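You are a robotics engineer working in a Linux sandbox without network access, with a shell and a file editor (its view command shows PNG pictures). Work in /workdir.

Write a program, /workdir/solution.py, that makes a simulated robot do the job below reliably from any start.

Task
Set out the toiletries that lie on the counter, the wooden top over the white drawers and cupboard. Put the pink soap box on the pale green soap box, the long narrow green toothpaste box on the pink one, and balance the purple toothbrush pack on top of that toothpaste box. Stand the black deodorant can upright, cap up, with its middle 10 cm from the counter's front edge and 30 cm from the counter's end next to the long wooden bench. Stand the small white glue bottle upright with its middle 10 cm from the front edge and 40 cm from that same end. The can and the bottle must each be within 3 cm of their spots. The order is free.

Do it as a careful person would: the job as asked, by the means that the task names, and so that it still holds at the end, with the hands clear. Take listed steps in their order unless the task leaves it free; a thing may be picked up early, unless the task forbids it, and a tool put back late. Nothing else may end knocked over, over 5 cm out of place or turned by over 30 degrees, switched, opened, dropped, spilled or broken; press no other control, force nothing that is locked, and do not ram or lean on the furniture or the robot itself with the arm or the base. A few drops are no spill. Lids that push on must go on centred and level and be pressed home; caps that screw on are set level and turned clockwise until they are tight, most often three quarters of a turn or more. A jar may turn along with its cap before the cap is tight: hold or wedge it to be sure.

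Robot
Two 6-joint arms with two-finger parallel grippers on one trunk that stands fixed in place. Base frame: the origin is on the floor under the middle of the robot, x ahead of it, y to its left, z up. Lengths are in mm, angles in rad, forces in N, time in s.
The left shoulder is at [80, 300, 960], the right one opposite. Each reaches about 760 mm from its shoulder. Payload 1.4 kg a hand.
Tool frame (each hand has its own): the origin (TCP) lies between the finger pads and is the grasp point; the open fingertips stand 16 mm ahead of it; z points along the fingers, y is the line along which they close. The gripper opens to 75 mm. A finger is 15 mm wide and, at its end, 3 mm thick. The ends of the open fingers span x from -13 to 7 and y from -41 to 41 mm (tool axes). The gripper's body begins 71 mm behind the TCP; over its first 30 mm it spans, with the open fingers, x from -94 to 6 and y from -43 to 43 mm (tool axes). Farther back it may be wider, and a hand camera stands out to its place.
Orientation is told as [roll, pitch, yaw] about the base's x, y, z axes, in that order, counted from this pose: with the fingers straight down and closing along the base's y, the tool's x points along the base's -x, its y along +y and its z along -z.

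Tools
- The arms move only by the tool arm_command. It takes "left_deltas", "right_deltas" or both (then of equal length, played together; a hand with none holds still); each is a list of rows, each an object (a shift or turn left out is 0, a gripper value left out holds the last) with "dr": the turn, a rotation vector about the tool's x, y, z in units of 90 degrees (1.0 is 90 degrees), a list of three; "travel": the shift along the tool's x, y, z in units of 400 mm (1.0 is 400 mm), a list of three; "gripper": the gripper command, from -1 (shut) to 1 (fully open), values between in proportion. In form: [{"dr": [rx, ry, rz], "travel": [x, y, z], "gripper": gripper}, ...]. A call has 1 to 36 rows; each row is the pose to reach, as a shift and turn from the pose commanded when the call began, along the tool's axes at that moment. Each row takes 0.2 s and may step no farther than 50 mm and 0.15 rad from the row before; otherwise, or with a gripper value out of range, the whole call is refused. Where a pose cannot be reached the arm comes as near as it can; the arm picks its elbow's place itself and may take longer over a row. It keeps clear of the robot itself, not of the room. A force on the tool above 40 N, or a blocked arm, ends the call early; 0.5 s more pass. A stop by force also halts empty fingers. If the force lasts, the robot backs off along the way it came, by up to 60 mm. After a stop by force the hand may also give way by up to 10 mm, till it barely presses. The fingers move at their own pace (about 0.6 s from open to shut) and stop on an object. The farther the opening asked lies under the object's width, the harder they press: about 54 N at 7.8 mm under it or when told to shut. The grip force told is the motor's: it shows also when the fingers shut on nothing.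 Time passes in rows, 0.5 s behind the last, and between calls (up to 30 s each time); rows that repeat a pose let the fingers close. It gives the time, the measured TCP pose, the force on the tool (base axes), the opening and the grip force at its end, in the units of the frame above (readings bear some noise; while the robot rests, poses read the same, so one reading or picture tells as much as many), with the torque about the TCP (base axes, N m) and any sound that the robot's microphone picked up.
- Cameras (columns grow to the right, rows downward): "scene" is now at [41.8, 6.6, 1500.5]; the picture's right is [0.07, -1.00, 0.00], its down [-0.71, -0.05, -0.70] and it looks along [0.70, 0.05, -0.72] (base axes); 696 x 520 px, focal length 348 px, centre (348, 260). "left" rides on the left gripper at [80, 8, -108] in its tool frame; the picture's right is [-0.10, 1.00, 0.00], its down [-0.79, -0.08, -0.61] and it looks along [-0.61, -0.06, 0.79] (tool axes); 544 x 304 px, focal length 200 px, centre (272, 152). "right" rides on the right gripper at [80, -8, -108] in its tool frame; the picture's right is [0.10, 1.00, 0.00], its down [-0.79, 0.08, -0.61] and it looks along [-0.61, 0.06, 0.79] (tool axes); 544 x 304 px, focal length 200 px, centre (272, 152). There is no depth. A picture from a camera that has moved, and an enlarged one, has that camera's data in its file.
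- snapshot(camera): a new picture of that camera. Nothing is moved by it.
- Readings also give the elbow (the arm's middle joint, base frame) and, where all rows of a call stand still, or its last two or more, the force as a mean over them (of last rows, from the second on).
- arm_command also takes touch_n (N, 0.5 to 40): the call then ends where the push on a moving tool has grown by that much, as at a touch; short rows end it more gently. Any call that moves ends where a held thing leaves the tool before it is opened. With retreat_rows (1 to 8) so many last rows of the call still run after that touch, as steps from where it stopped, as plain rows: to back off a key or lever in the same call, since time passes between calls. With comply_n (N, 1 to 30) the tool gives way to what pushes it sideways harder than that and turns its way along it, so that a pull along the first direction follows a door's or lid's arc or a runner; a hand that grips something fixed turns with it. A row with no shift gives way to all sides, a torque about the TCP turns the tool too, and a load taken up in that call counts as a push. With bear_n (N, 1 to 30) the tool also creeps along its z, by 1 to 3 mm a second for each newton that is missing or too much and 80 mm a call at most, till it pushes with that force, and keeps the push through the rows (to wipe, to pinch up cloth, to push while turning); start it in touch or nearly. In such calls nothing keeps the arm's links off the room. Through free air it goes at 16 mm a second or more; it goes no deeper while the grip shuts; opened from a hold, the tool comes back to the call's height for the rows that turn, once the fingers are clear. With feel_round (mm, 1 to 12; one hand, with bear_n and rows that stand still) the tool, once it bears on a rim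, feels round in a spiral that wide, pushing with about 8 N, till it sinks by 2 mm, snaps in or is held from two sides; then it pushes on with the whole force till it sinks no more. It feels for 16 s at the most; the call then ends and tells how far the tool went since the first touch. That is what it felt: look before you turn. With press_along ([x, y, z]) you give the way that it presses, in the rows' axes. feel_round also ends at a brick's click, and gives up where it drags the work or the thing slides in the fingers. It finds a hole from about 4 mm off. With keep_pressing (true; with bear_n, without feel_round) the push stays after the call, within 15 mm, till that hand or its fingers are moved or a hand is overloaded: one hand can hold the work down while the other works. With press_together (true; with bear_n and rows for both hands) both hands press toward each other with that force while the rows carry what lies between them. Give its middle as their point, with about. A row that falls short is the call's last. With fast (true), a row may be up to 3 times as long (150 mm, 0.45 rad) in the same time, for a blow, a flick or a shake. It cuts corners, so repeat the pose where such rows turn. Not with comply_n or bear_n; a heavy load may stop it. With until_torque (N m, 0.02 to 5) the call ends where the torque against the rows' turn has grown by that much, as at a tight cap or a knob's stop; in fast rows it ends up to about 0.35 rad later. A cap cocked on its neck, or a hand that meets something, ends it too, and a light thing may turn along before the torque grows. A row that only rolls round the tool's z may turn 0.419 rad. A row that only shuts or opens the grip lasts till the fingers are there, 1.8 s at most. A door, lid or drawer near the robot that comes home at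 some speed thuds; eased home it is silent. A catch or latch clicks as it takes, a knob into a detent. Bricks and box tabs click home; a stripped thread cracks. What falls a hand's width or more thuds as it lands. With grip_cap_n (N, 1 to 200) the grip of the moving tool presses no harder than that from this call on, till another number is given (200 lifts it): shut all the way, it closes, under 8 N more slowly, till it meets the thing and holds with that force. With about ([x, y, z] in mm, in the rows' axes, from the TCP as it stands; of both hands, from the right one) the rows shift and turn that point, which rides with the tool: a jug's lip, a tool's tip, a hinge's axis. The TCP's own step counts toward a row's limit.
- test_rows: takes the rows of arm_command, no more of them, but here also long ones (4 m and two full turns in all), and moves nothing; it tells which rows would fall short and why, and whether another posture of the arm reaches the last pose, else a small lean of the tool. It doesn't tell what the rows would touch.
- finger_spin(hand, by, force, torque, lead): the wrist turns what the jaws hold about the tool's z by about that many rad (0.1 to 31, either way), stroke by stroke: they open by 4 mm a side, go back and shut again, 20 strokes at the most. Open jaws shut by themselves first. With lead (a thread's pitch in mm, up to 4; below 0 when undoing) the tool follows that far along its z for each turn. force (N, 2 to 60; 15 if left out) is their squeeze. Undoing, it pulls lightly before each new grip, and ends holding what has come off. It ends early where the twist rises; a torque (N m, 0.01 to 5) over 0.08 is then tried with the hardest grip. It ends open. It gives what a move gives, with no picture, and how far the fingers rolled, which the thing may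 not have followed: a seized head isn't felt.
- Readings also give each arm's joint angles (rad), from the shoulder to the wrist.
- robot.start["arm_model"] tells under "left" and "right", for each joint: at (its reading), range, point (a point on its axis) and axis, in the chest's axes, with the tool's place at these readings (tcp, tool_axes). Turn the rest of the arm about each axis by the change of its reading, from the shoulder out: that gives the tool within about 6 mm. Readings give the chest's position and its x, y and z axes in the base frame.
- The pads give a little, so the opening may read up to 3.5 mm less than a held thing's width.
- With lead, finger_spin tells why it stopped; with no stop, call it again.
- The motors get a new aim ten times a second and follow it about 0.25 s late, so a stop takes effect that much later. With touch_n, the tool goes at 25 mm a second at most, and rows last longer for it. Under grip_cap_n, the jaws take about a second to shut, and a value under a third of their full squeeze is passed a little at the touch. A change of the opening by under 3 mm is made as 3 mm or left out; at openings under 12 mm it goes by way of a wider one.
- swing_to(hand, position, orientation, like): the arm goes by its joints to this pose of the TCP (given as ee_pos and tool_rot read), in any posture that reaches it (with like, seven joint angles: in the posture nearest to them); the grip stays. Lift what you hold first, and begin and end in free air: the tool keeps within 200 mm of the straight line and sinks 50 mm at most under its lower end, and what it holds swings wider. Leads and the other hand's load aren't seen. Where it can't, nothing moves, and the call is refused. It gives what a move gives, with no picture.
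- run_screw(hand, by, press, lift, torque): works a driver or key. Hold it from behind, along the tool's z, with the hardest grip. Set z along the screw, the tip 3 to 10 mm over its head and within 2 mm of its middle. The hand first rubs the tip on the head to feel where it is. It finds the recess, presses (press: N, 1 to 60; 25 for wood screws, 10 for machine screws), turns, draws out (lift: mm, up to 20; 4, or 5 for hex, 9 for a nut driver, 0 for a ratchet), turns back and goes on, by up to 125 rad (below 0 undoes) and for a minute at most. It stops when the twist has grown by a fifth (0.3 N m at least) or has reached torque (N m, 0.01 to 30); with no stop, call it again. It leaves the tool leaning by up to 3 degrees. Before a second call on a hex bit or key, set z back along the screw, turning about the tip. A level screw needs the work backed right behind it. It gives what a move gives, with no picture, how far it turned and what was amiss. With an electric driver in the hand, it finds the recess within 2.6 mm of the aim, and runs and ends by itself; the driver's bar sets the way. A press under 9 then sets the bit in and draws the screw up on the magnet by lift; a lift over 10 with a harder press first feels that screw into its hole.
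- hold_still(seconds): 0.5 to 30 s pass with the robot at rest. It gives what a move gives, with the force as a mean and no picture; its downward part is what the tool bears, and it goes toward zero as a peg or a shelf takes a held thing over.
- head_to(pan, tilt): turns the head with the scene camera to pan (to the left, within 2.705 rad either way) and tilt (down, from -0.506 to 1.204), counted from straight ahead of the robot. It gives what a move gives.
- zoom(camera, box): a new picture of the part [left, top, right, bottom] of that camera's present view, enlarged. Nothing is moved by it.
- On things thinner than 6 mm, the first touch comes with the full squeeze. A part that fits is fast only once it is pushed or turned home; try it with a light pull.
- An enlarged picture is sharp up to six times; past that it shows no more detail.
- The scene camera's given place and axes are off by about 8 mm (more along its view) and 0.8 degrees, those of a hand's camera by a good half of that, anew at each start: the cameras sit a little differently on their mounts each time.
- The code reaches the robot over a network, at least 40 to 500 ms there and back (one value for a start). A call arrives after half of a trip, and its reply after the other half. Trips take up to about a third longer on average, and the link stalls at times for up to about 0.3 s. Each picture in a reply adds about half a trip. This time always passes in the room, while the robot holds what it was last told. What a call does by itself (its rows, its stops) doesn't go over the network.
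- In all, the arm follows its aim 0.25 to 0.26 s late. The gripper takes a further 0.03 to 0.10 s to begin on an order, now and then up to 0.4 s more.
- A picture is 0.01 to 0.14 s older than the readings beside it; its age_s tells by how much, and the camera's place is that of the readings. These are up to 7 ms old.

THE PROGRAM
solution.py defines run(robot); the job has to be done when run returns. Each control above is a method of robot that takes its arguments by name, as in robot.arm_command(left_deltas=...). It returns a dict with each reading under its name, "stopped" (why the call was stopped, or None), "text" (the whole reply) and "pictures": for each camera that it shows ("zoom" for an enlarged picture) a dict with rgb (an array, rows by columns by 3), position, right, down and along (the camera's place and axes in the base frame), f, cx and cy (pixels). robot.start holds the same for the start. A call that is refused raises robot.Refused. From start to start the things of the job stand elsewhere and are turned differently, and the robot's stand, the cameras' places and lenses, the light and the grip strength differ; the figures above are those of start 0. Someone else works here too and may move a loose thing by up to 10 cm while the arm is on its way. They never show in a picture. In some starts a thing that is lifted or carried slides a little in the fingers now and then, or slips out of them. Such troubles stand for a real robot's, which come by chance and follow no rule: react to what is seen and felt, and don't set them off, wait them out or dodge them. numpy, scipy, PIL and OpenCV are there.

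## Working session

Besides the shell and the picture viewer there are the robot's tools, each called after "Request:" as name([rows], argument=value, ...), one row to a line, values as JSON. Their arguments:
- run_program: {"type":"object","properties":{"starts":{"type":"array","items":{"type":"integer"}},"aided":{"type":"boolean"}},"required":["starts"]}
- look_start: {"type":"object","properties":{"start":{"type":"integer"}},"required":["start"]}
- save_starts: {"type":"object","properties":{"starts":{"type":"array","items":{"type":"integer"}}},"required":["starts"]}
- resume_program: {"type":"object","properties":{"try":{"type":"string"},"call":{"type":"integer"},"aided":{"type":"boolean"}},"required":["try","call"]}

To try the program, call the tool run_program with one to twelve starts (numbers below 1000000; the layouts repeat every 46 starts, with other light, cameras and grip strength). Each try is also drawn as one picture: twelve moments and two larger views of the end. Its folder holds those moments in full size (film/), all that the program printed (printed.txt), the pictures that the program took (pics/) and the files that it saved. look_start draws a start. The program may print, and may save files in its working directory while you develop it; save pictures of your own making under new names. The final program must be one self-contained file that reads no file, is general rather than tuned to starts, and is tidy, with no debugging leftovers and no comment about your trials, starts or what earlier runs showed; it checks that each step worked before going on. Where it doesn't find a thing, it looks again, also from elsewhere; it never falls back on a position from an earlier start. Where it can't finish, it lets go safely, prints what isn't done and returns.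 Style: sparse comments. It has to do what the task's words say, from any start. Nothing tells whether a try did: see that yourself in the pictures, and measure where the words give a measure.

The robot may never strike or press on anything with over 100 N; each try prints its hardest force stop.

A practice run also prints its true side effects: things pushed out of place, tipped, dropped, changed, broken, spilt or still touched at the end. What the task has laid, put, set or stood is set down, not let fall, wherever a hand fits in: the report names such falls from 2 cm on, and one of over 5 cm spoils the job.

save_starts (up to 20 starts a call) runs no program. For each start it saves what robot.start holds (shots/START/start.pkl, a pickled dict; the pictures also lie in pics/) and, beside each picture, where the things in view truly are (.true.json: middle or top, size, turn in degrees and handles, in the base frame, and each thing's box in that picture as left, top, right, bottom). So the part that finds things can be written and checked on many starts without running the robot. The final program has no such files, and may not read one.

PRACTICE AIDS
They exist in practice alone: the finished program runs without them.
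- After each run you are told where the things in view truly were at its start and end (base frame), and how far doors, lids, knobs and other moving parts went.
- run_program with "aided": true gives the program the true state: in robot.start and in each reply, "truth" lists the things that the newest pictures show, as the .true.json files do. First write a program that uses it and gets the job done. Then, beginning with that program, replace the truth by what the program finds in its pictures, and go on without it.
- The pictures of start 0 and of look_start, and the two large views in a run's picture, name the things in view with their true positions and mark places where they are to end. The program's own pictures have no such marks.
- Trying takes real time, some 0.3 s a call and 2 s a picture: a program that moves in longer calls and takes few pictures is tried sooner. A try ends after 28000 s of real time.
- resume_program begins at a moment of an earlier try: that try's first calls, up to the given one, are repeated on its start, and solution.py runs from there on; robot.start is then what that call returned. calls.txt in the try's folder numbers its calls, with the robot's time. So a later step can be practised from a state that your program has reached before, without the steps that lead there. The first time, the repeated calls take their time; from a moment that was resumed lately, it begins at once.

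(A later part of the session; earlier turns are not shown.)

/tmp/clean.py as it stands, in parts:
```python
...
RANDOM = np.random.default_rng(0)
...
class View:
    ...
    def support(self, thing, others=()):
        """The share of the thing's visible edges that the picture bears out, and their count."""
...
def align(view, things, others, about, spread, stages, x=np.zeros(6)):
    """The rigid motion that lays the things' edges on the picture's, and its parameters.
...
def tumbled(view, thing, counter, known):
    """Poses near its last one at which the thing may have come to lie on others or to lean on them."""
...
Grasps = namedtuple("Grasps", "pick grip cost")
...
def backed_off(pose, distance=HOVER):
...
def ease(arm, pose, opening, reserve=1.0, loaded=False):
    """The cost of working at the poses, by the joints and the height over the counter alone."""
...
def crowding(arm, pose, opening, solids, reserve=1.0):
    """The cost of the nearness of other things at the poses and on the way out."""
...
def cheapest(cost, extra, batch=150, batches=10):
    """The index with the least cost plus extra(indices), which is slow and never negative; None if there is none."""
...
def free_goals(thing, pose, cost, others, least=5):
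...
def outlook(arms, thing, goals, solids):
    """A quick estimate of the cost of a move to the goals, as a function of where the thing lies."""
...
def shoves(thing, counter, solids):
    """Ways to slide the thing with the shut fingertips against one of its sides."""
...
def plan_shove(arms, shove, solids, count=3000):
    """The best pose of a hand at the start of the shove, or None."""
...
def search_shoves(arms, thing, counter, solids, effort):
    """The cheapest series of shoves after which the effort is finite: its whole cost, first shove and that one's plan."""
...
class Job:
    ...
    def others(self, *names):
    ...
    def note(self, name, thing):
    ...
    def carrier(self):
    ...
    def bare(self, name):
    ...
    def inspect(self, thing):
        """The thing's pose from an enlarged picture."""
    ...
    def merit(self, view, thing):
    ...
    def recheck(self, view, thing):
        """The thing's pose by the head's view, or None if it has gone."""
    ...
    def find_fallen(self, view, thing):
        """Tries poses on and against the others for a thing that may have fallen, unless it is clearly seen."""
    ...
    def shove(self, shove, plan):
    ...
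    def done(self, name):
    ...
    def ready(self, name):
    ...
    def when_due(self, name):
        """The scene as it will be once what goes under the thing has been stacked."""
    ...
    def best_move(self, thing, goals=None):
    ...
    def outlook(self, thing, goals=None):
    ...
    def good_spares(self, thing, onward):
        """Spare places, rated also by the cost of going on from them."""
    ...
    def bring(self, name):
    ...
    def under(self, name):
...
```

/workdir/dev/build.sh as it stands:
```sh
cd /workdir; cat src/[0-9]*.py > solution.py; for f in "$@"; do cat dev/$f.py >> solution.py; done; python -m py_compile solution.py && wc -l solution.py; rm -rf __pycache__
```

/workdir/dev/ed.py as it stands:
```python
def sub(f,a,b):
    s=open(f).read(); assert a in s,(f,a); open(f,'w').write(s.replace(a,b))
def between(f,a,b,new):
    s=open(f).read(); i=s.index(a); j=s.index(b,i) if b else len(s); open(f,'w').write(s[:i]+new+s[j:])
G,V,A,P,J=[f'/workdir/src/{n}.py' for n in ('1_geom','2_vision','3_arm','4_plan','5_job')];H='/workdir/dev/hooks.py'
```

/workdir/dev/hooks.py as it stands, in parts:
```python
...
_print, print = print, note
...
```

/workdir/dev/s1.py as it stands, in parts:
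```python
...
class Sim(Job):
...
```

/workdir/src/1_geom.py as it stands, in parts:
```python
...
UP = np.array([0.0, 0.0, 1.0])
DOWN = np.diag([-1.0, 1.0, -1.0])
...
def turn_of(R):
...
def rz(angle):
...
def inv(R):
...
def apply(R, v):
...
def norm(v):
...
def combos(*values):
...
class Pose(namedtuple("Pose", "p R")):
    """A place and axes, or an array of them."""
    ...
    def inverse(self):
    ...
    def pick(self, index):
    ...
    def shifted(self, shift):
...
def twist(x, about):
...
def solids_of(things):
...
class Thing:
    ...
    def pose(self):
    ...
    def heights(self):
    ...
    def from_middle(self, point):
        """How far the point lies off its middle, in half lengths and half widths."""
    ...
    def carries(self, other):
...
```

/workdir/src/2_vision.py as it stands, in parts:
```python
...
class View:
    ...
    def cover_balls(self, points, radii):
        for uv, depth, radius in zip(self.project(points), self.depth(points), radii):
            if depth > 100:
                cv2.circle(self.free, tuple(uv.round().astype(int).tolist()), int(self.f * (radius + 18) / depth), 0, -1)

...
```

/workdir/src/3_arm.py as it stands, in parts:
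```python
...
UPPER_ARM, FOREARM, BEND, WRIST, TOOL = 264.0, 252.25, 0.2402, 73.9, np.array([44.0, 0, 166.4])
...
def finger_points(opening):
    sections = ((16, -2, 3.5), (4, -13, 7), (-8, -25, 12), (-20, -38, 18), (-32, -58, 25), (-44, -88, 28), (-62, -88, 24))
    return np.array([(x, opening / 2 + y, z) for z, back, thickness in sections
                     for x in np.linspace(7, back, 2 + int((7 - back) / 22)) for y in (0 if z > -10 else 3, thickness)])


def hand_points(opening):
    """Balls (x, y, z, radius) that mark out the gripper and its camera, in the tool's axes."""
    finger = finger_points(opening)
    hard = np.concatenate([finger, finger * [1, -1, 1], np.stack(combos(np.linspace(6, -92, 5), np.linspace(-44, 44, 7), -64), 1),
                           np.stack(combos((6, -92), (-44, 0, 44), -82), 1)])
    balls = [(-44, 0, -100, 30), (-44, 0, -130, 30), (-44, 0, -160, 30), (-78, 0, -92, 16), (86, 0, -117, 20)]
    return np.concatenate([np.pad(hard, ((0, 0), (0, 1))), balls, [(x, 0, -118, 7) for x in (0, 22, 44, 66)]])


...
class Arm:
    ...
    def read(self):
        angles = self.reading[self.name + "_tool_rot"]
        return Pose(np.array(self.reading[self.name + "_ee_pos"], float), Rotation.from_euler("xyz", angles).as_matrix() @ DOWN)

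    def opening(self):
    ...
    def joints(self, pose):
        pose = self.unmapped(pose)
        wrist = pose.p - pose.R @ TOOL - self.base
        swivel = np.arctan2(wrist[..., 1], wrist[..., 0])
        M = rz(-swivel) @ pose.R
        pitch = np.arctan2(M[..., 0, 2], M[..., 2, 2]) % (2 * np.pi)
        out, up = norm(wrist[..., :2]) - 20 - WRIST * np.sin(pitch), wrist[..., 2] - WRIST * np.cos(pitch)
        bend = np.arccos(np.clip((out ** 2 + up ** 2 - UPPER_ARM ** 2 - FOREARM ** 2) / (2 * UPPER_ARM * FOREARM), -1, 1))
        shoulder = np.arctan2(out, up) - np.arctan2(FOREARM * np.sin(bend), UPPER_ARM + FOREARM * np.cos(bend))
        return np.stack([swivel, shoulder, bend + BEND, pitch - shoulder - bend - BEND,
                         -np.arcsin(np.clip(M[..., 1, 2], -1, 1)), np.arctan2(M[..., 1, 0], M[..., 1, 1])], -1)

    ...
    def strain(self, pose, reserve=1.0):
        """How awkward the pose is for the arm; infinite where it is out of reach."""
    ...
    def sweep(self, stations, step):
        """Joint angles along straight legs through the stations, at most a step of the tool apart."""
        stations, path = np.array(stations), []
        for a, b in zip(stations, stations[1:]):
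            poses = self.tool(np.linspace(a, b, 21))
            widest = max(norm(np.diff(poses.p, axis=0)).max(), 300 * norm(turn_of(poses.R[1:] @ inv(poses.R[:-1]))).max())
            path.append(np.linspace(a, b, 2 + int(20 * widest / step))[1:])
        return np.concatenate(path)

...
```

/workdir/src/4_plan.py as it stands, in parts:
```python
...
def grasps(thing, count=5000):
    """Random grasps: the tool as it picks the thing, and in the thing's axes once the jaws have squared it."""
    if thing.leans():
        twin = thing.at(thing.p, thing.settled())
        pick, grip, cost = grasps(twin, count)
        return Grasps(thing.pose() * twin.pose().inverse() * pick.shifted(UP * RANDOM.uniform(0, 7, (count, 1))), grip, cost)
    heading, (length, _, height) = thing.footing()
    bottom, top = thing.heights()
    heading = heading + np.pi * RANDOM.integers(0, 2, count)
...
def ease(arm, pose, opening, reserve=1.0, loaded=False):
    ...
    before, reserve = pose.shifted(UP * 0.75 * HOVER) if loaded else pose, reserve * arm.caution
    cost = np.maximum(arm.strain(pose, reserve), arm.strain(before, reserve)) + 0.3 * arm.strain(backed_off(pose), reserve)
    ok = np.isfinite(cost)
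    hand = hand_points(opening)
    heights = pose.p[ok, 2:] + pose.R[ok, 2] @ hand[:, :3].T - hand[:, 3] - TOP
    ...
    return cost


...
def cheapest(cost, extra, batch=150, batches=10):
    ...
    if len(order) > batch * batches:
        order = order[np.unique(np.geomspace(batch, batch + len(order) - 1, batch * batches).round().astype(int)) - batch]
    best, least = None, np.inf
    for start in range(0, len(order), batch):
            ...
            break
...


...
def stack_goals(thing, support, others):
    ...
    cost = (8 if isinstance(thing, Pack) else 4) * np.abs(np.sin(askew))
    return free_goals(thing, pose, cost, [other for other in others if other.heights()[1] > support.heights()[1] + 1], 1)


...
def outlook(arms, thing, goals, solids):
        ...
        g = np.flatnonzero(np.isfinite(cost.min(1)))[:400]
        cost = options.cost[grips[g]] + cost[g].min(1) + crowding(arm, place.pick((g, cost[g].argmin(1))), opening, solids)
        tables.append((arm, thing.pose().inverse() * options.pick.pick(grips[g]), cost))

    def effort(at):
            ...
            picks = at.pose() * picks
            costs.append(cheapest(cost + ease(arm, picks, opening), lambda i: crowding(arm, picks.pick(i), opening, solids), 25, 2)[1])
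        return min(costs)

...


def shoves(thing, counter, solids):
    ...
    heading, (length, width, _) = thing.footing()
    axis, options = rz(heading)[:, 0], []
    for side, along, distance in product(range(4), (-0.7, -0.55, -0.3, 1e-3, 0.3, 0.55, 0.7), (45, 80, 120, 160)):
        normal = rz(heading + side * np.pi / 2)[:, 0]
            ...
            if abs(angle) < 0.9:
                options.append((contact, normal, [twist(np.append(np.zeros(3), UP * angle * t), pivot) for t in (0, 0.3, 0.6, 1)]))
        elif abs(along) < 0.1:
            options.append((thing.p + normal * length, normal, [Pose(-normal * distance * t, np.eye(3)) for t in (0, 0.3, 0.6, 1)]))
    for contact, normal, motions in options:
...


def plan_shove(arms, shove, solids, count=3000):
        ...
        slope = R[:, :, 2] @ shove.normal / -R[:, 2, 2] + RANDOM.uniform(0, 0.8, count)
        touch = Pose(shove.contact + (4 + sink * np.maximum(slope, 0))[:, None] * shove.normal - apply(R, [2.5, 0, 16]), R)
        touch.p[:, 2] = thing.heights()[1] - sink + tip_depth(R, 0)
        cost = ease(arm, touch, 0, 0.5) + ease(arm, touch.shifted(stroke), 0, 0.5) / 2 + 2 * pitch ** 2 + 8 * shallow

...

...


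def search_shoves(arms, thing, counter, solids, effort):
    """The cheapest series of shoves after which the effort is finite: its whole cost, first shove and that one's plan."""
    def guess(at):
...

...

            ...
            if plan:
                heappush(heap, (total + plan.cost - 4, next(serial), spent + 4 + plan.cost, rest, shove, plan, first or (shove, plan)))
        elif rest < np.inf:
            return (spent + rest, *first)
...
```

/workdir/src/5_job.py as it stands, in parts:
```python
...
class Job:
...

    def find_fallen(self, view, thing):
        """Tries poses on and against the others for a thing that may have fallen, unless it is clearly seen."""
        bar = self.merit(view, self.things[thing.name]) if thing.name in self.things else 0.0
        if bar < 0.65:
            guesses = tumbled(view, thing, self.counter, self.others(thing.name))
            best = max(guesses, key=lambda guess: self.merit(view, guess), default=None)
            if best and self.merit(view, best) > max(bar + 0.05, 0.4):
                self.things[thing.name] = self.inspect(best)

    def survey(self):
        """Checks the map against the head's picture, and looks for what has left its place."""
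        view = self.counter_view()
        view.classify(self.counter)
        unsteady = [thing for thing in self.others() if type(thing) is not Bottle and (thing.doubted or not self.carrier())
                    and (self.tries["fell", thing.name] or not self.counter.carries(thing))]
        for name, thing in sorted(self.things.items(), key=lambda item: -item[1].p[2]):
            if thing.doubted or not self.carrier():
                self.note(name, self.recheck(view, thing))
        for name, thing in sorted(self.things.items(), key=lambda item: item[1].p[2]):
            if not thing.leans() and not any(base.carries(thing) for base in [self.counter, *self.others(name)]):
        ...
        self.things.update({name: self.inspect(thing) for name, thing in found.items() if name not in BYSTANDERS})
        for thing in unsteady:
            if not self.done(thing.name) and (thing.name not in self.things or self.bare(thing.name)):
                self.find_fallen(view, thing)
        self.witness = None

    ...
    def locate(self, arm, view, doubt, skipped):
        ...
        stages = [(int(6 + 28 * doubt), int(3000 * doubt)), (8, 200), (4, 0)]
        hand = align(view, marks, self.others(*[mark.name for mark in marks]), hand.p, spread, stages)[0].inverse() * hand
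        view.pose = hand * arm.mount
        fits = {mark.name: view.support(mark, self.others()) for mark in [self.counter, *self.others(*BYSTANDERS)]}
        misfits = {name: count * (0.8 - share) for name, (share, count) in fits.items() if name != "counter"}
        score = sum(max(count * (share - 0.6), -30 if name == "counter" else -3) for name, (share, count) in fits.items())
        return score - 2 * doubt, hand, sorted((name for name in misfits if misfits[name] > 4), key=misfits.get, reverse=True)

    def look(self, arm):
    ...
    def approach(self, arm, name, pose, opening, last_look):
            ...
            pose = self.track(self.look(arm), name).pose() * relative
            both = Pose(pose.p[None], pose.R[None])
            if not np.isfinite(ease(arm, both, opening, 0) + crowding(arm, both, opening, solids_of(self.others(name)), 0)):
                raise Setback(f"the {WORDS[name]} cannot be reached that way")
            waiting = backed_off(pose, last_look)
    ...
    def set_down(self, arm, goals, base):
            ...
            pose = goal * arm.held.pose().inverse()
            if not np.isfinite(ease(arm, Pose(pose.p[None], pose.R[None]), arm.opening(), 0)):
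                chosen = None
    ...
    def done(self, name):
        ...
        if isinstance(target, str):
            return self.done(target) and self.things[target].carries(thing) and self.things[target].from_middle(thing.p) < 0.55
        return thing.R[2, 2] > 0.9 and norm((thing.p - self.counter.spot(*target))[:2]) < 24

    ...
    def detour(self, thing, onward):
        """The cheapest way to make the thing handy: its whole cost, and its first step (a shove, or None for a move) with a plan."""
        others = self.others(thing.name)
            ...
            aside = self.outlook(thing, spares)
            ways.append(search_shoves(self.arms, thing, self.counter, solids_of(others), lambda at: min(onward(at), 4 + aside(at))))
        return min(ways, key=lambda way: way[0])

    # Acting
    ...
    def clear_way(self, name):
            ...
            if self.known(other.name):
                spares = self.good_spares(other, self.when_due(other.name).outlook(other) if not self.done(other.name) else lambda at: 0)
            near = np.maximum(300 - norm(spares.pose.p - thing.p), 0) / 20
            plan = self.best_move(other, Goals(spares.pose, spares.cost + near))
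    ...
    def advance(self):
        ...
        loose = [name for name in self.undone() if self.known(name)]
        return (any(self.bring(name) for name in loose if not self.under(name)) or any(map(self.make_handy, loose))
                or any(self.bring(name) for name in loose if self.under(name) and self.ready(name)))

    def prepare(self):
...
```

```bash
cd /workdir && cat > /tmp/e7.py <<'EOF'
exec(open('/workdir/dev/ed.py').read())
sub(V,'''                cv2.circle(self.free, tuple(uv.round().astype(int).tolist()), int(self.f * (radius + 18) / depth), 0, -1)''',
'''                cv2.circle(self.free, uv.round().astype(int).tolist(), int(self.f * (radius + 18) / depth), 0, -1)''')
sub(A,'''    sections = ((16, -2, 3.5), (4, -13, 7), (-8, -25, 12), (-20, -38, 18), (-32, -58, 25), (-44, -88, 28), (-62, -88, 24))
''','''    sections = ((16, -2, 3.5), (4, -13, 7), (-8, -25, 12), (-20, -38, 18),
                (-32, -58, 25), (-44, -88, 28), (-62, -88, 24))
''')
sub(A,'''    hard = np.concatenate([finger, finger * [1, -1, 1], np.stack(combos(np.linspace(6, -92, 5), np.linspace(-44, 44, 7), -64), 1),
''','''    hard = np.concatenate([finger, finger * [1, -1, 1],
                           np.stack(combos(np.linspace(6, -92, 5), np.linspace(-44, 44, 7), -64), 1),
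''')
sub(A,'''        angles = self.reading[self.name + "_tool_rot"]
        return Pose(np.array(self.reading[self.name + "_ee_pos"], float), Rotation.from_euler("xyz", angles).as_matrix() @ DOWN)
''','''        R = Rotation.from_euler("xyz", self.reading[self.name + "_tool_rot"]).as_matrix() @ DOWN
        return Pose(np.array(self.reading[self.name + "_ee_pos"], float), R)
''')
sub(A,'''        bend = np.arccos(np.clip((out ** 2 + up ** 2 - UPPER_ARM ** 2 - FOREARM ** 2) / (2 * UPPER_ARM * FOREARM), -1, 1))
''','''        cosine = (out ** 2 + up ** 2 - UPPER_ARM ** 2 - FOREARM ** 2) / (2 * UPPER_ARM * FOREARM)
        bend = np.arccos(np.clip(cosine, -1, 1))
''')
sub(A,'''            widest = max(norm(np.diff(poses.p, axis=0)).max(), 300 * norm(turn_of(poses.R[1:] @ inv(poses.R[:-1]))).max())
''','''            swings = turn_of(poses.R[1:] @ inv(poses.R[:-1]))
            widest = max(norm(np.diff(poses.p, axis=0)).max(), 300 * norm(swings).max())
''')
sub(P,'''        return Grasps(thing.pose() * twin.pose().inverse() * pick.shifted(UP * RANDOM.uniform(0, 7, (count, 1))), grip, cost)
''','''        raised = pick.shifted(UP * RANDOM.uniform(0, 7, (count, 1)))
        return Grasps(thing.pose() * twin.pose().inverse() * raised, grip, cost)
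''')
sub(P,'''    cost = np.maximum(arm.strain(pose, reserve), arm.strain(before, reserve)) + 0.3 * arm.strain(backed_off(pose), reserve)
''','''    cost = np.maximum(arm.strain(pose, reserve), arm.strain(before, reserve))
    cost += 0.3 * arm.strain(backed_off(pose), reserve)
''')
sub(P,'''        order = order[np.unique(np.geomspace(batch, batch + len(order) - 1, batch * batches).round().astype(int)) - batch]
''','''        ranks = np.geomspace(batch, batch + len(order) - 1, batch * batches).round().astype(int) - batch
        order = order[np.unique(ranks)]
''')
sub(P,'''    return free_goals(thing, pose, cost, [other for other in others if other.heights()[1] > support.heights()[1] + 1], 1)
''','''    taller = [other for other in others if other.heights()[1] > support.heights()[1] + 1]
    return free_goals(thing, pose, cost, taller, 1)
''')
sub(P,'''        cost = options.cost[grips[g]] + cost[g].min(1) + crowding(arm, place.pick((g, cost[g].argmin(1))), opening, solids)
''','''        place = place.pick((g, cost[g].argmin(1)))
        cost = options.cost[grips[g]] + cost[g].min(1) + crowding(arm, place, opening, solids)
''')
sub(P,'''            costs.append(cheapest(cost + ease(arm, picks, opening), lambda i: crowding(arm, picks.pick(i), opening, solids), 25, 2)[1])
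''','''            cost = cost + ease(arm, picks, opening)
            costs.append(cheapest(cost, lambda i: crowding(arm, picks.pick(i), opening, solids), 25, 2)[1])
''')
sub(P,'''    axis, options = rz(heading)[:, 0], []
''','''    axis, parts, options = rz(heading)[:, 0], (0, 0.3, 0.6, 1), []
''')
sub(P,'''                options.append((contact, normal, [twist(np.append(np.zeros(3), UP * angle * t), pivot) for t in (0, 0.3, 0.6, 1)]))
''','''                options.append((contact, normal, [twist(np.array([0, 0, 0, 0, 0, angle * t]), pivot) for t in parts]))
''')
sub(P,'''[Pose(-normal * distance * t, np.eye(3)) for t in (0, 0.3, 0.6, 1)]))''','''[Pose(-normal * distance * t, np.eye(3)) for t in parts]))''')
sub(P,'''        touch = Pose(shove.contact + (4 + sink * np.maximum(slope, 0))[:, None] * shove.normal - apply(R, [2.5, 0, 16]), R)
''','''        tips = shove.contact + (4 + sink * np.maximum(slope, 0))[:, None] * shove.normal
        touch = Pose(tips - apply(R, [2.5, 0, 16]), R)
''')
sub(P,'''"""The cheapest series of shoves after which the effort is finite: its whole cost, first shove and that one's plan."""''','''"""The cheapest series of shoves that ends in a finite effort: its whole cost, first shove and that one's plan."""''')
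sub(P,'''                heappush(heap, (total + plan.cost - 4, next(serial), spent + 4 + plan.cost, rest, shove, plan, first or (shove, plan)))
''','''                first = first or (shove, plan)
                heappush(heap, (total + plan.cost - 4, next(serial), spent + 4 + plan.cost, rest, shove, plan, first))
''')
sub(J,'''        unsteady = [thing for thing in self.others() if type(thing) is not Bottle and (thing.doubted or not self.carrier())
                    and (self.tries["fell", thing.name] or not self.counter.carries(thing))]
        for name, thing in sorted(self.things.items(), key=lambda item: -item[1].p[2]):
            if thing.doubted or not self.carrier():
                self.note(name, self.recheck(view, thing))
''','''        checked = [thing for thing in self.others() if thing.doubted or not self.carrier()]
        for thing in sorted(checked, key=lambda thing: -thing.p[2]):
            self.note(thing.name, self.recheck(view, thing))
''')
sub(J,'''        for thing in unsteady:
            if not self.done(thing.name) and (thing.name not in self.things or self.bare(thing.name)):
                self.find_fallen(view, thing)
''','''        for thing in checked:
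            if type(thing) is not Bottle and (self.tries["fell", thing.name] or not self.counter.carries(thing)):
                self.find_fallen(view, thing)
''')
between(J,'    def find_fallen','    def survey','''    def find_fallen(self, view, thing):
        """Tries poses on and against the others for a thing that may have fallen, unless it is clearly seen."""
        name = thing.name
        bar = self.merit(view, self.things[name]) if name in self.things else 0.0
        if name not in self.things or (bar < 0.65 and self.bare(name) and not self.done(name)):
            guesses = tumbled(view, thing, self.counter, self.others(name))
            best = max(guesses, key=lambda guess: self.merit(view, guess), default=None)
            if best and self.merit(view, best) > max(bar + 0.05, 0.4):
                self.things[name] = self.inspect(best)

''')
sub(J,'''        hand = align(view, marks, self.others(*[mark.name for mark in marks]), hand.p, spread, stages)[0].inverse() * hand
''','''        unused = self.others(*[mark.name for mark in marks])
        hand = align(view, marks, unused, hand.p, spread, stages)[0].inverse() * hand
''')
sub(J,'''        score = sum(max(count * (share - 0.6), -30 if name == "counter" else -3) for name, (share, count) in fits.items())
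        return score - 2 * doubt, hand, sorted((name for name in misfits if misfits[name] > 4), key=misfits.get, reverse=True)
''','''        amiss = sorted((name for name in misfits if misfits[name] > 4), key=misfits.get, reverse=True)
        scores = [max(count * (share - 0.6), -30 if name == "counter" else -3) for name, (share, count) in fits.items()]
        return sum(scores) - 2 * doubt, hand, amiss
''')
sub(J,'''            both = Pose(pose.p[None], pose.R[None])
            if not np.isfinite(ease(arm, both, opening, 0) + crowding(arm, both, opening, solids_of(self.others(name)), 0)):
''','''            poses, solids = pose.pick(None), solids_of(self.others(name))
            if not np.isfinite(ease(arm, poses, opening, 0) + crowding(arm, poses, opening, solids, 0)):
''')
sub(J,"ease(arm, Pose(pose.p[None], pose.R[None]), arm.opening(), 0)","ease(arm, pose.pick(None), arm.opening(), 0)")
sub(J,'''            return self.done(target) and self.things[target].carries(thing) and self.things[target].from_middle(thing.p) < 0.55
''','''            base = self.things.get(target)
            return self.done(target) and base.carries(thing) and base.from_middle(thing.p) < 0.55
''')
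sub(J,'''"""The cheapest way to make the thing handy: its whole cost, and its first step (a shove, or None for a move) with a plan."""''','''"""The cheapest way to make the thing handy: its whole cost, first shove (None for a move) and first plan."""''')
sub(J,'''            ways.append(search_shoves(self.arms, thing, self.counter, solids_of(others), lambda at: min(onward(at), 4 + aside(at))))
''','''            ways.append(search_shoves(self.arms, thing, self.counter, solids_of(others),
                                      lambda at: min(onward(at), 4 + aside(at))))
''')
sub(J,'''                spares = self.good_spares(other, self.when_due(other.name).outlook(other) if not self.done(other.name) else lambda at: 0)
''','''                onward = (lambda at: 0) if self.done(other.name) else self.when_due(other.name).outlook(other)
                spares = self.good_spares(other, onward)
''')
EOF
python /tmp/e7.py; awk 'length>120 {print FILENAME":"FNR": "$0}' src/*.py; sleep 500; wc -l /tmp/s1_out.txt
```

```text
src/4_plan.py:238:             options.append((thing.p + normal * length, normal, [Pose(-normal * distance * t, np.eye(3)) for t in parts]))
132 /tmp/s1_out.txt
```

```bash
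cd /workdir && python - <<'EOF'
exec(open('/workdir/dev/ed.py').read())
sub(P,'''            options.append((thing.p + normal * length, normal, [Pose(-normal * distance * t, np.eye(3)) for t in parts]))
''','''            contact = thing.p + normal * length
            options.append((contact, normal, [Pose(-normal * distance * t, np.eye(3)) for t in parts]))
''')
EOF
grep "GIVEUP\|!\|NOPLACE\|ASIDE" /tmp/s1_out.txt | cut -c1-260; echo; awk '{n=gsub(/>/,">"); c[n]++} END {for (k in c) print k" shoves:",c[k]}' /tmp/s1_out.txt | sort -n; grep -E "(can|glue|paste|pack|pink):[lr](1[6-9]|[2-9][0-9])" /tmp/s1_out.txt | cut -c1-200
```

```text
(4, 204) ~can glue:l5 >paste1/118/51 >pack14/45/12 >pack5/45/12 >pack4/45/12 pink:r7a0 paste:r6a0 pack:r12t49o87a0 glue:l6 ASIDE glue:l3 glue:l5 ASIDE glue:l3 GIVEUP ['can']  377s

0 shoves: 41
1 shoves: 61
2 shoves: 23
3 shoves: 4
4 shoves: 3
(2, 102) ~pack can:l7 glue:l1 >pack7/80L/0 pink:r4a0 paste:r5a0 pack:l17t49o81a60  11s
(24, 124) ~glue can:l10 glue:l5 >pack4/45/12 pink:l5a0 paste:r8a23 pack:r16t48o88a8  11s
(38, 138) ~can can:l16 glue:l8 pink:l11a30 paste:r5a0 pack:r9t50o27a0  7s
(10, 210) ~paste can:l16 glue:l1 pink:r5a0 paste:r5a0 pack:r11t49o88a0  6s
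(37, 237) ~can can:l22 glue:l2 pink:r4a0 >pack4/45/11 >pack4/80/13 paste:r5a0 pack:r6t49o13a0  23s
(2, 302) ~glue can:l7 pink:r4a0 glue:r25 paste:r5a0 >pack4/159/26 pack:r7t38o4a0  30s
(10, 310) ~pink can:l16 glue:l1 pink:l7a15 paste:r5a0 pack:r12t49o88a0  5s
(28, 328) ~paste can:l7 glue:l2 pink:r8a8 paste:r16a0 pack:r8t50o25a0  9s
```

```bash
cd /workdir && export OMP_NUM_THREADS=1 OPENBLAS_NUM_THREADS=1 && cat > /tmp/q.py <<'EOF'
exec(open('/workdir/dev/s1.py').read().split("def one")[0])
s=Sim(4,204)
for k,t in s.things.items(): print(k,t.p)
t=s.things['can'];s.things.pop('glue')
sol=solids_of(s.others('can'))
print('direct',s.best_move(t))
for sh in shoves(t,s.counter,sol):
    p=plan_shove(s.arms,sh,sol)
    if p: print((sh.contact-t.p),sh.stroke,round(p.cost,1),sh.outcome.p,s.outlook(t)(sh.outcome))
EOF
python /tmp/q.py | head -30; grep -h "not where it was seen" runs/0[12]*/notes.txt | grep -o "the [a-z ]* is not" | sort | uniq -c
```

```text
pink [530.   -7.  915.5]
green [ 574.  -119.   915.5]
paste [ 615. -285.  917.]
pack [ 832.  -212.   907.5]
can [640.  236.2 924.5]
glue [694. 297. 954.]
juice [ 680.   460.  1018.5]
drink [640.  560.  957.5]
direct None
[ 0. 64.  0.] [  0. -45.   0.] 1.2 [640.  191.2 924.5] inf
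[ 0. 64.  0.] [  0. -80.   0.] 1.1 [640.  156.2 924.5] inf
[ 0. 64.  0.] [   0. -120.    0.] 1.2 [640.  116.2 924.5] inf
[ 0. 64.  0.] [   0. -160.    0.] 1.3 [640.   76.2 924.5] inf
[-27.5 -44.8   0. ] [45.9 -1.8  0. ] 1.3 [667.2 241.5 924.5] inf
[-27.5 -44.8   0. ] [80.1  8.9  0. ] 1.6 [685.9 252.4 924.5] inf
[-27.5 -35.2   0. ] [45.8 -1.6  0. ] 1.3 [672.  241.9 924.5] inf
[-27.5 -35.2   0. ] [80.1  8.1  0. ] 1.6 [694.3 253.7 924.5] inf
[-27.5 -19.2   0. ] [45.3 -1.1  0. ] 1.2 [680.  241.  924.5] inf
[-27.5 -19.2   0. ] [80.1  5.4  0. ] 1.5 [709.8 251.1 924.5] inf
[-27.5 -19.2   0. ] [117.5  20.4   0. ] 2.0 [740.8 269.2 924.5] inf
[-27.5 -19.2   0. ] [150.9  43.    0. ] 2.5 [767.4 293.3 924.5] inf
[-27.5   0.1   0. ] [45.  0.  0.] 1.2 [685.  236.2 924.5] inf
[-27.5   0.1   0. ] [80. -0.  0.] 1.5 [720.  236.1 924.5] inf
[-27.5   0.1   0. ] [120.   -0.1   0. ] 2.0 [760.  236.1 924.5] inf
[-27.5   0.1   0. ] [160.   -0.2   0. ] 2.7 [800.  235.9 924.5] inf
[-27.5  19.2   0. ] [45.3  1.1  0. ] 1.2 [680.  231.4 924.5] inf
[-27.5  19.2   0. ] [80.1 -5.4  0. ] 1.5 [709.8 221.3 924.5] inf
[-27.5  19.2   0. ] [117.5 -20.4   0. ] 2.0 [740.8 203.2 924.5] inf
[-27.5  19.2   0. ] [150.9 -43.    0. ] 2.5 [767.4 179.1 924.5] inf
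[-27.5  35.2   0. ] [45.8  1.6  0. ] 1.2 [672.  230.5 924.5] inf
      2 the glue bottle is not
      4 the green soap box is not
     46 the pink soap box is not
     11 the toothbrush pack is not
     21 the toothpaste box is not
```

```bash
cd /workdir && export OMP_NUM_THREADS=1 OPENBLAS_NUM_THREADS=1 && python - <<'EOF'
exec(open('/workdir/dev/ed.py').read())
sub(J,'''        return (any(self.bring(name) for name in loose if not self.under(name)) or any(map(self.make_handy, loose))
                or any(self.bring(name) for name in loose if self.under(name) and self.ready(name)))
''','''        early = [name for name in loose if not self.under(name) and not self.tries["cleared", name]]
        return (any(map(self.bring, early)) or any(map(self.make_handy, loose))
                or any(self.bring(name) for name in loose if name not in early and self.ready(name)))
''')
EOF
python dev/s1.py '[2]' '[4,42]' | cut -c1-260
```

```text
(4, 204) ~can glue:l5 >paste1/118/51 >pack13/45/12 >pack6/80/19 pink:r7a0 paste:r6a0 pack:r11t49o88a0 glue:l7 ASIDE >can2/80L/24 can:l3 glue:l1  252s
(42, 242) ~can glue:l4 >can9/120/0 can:l11 >paste10/118/51 >pack3/119/32 pink:r5a0 paste:r13a8 pack:r8t50o21a0  18s
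```

```bash
cd /workdir && sh dev/build.sh hooks
```

```text
1890 solution.py
```

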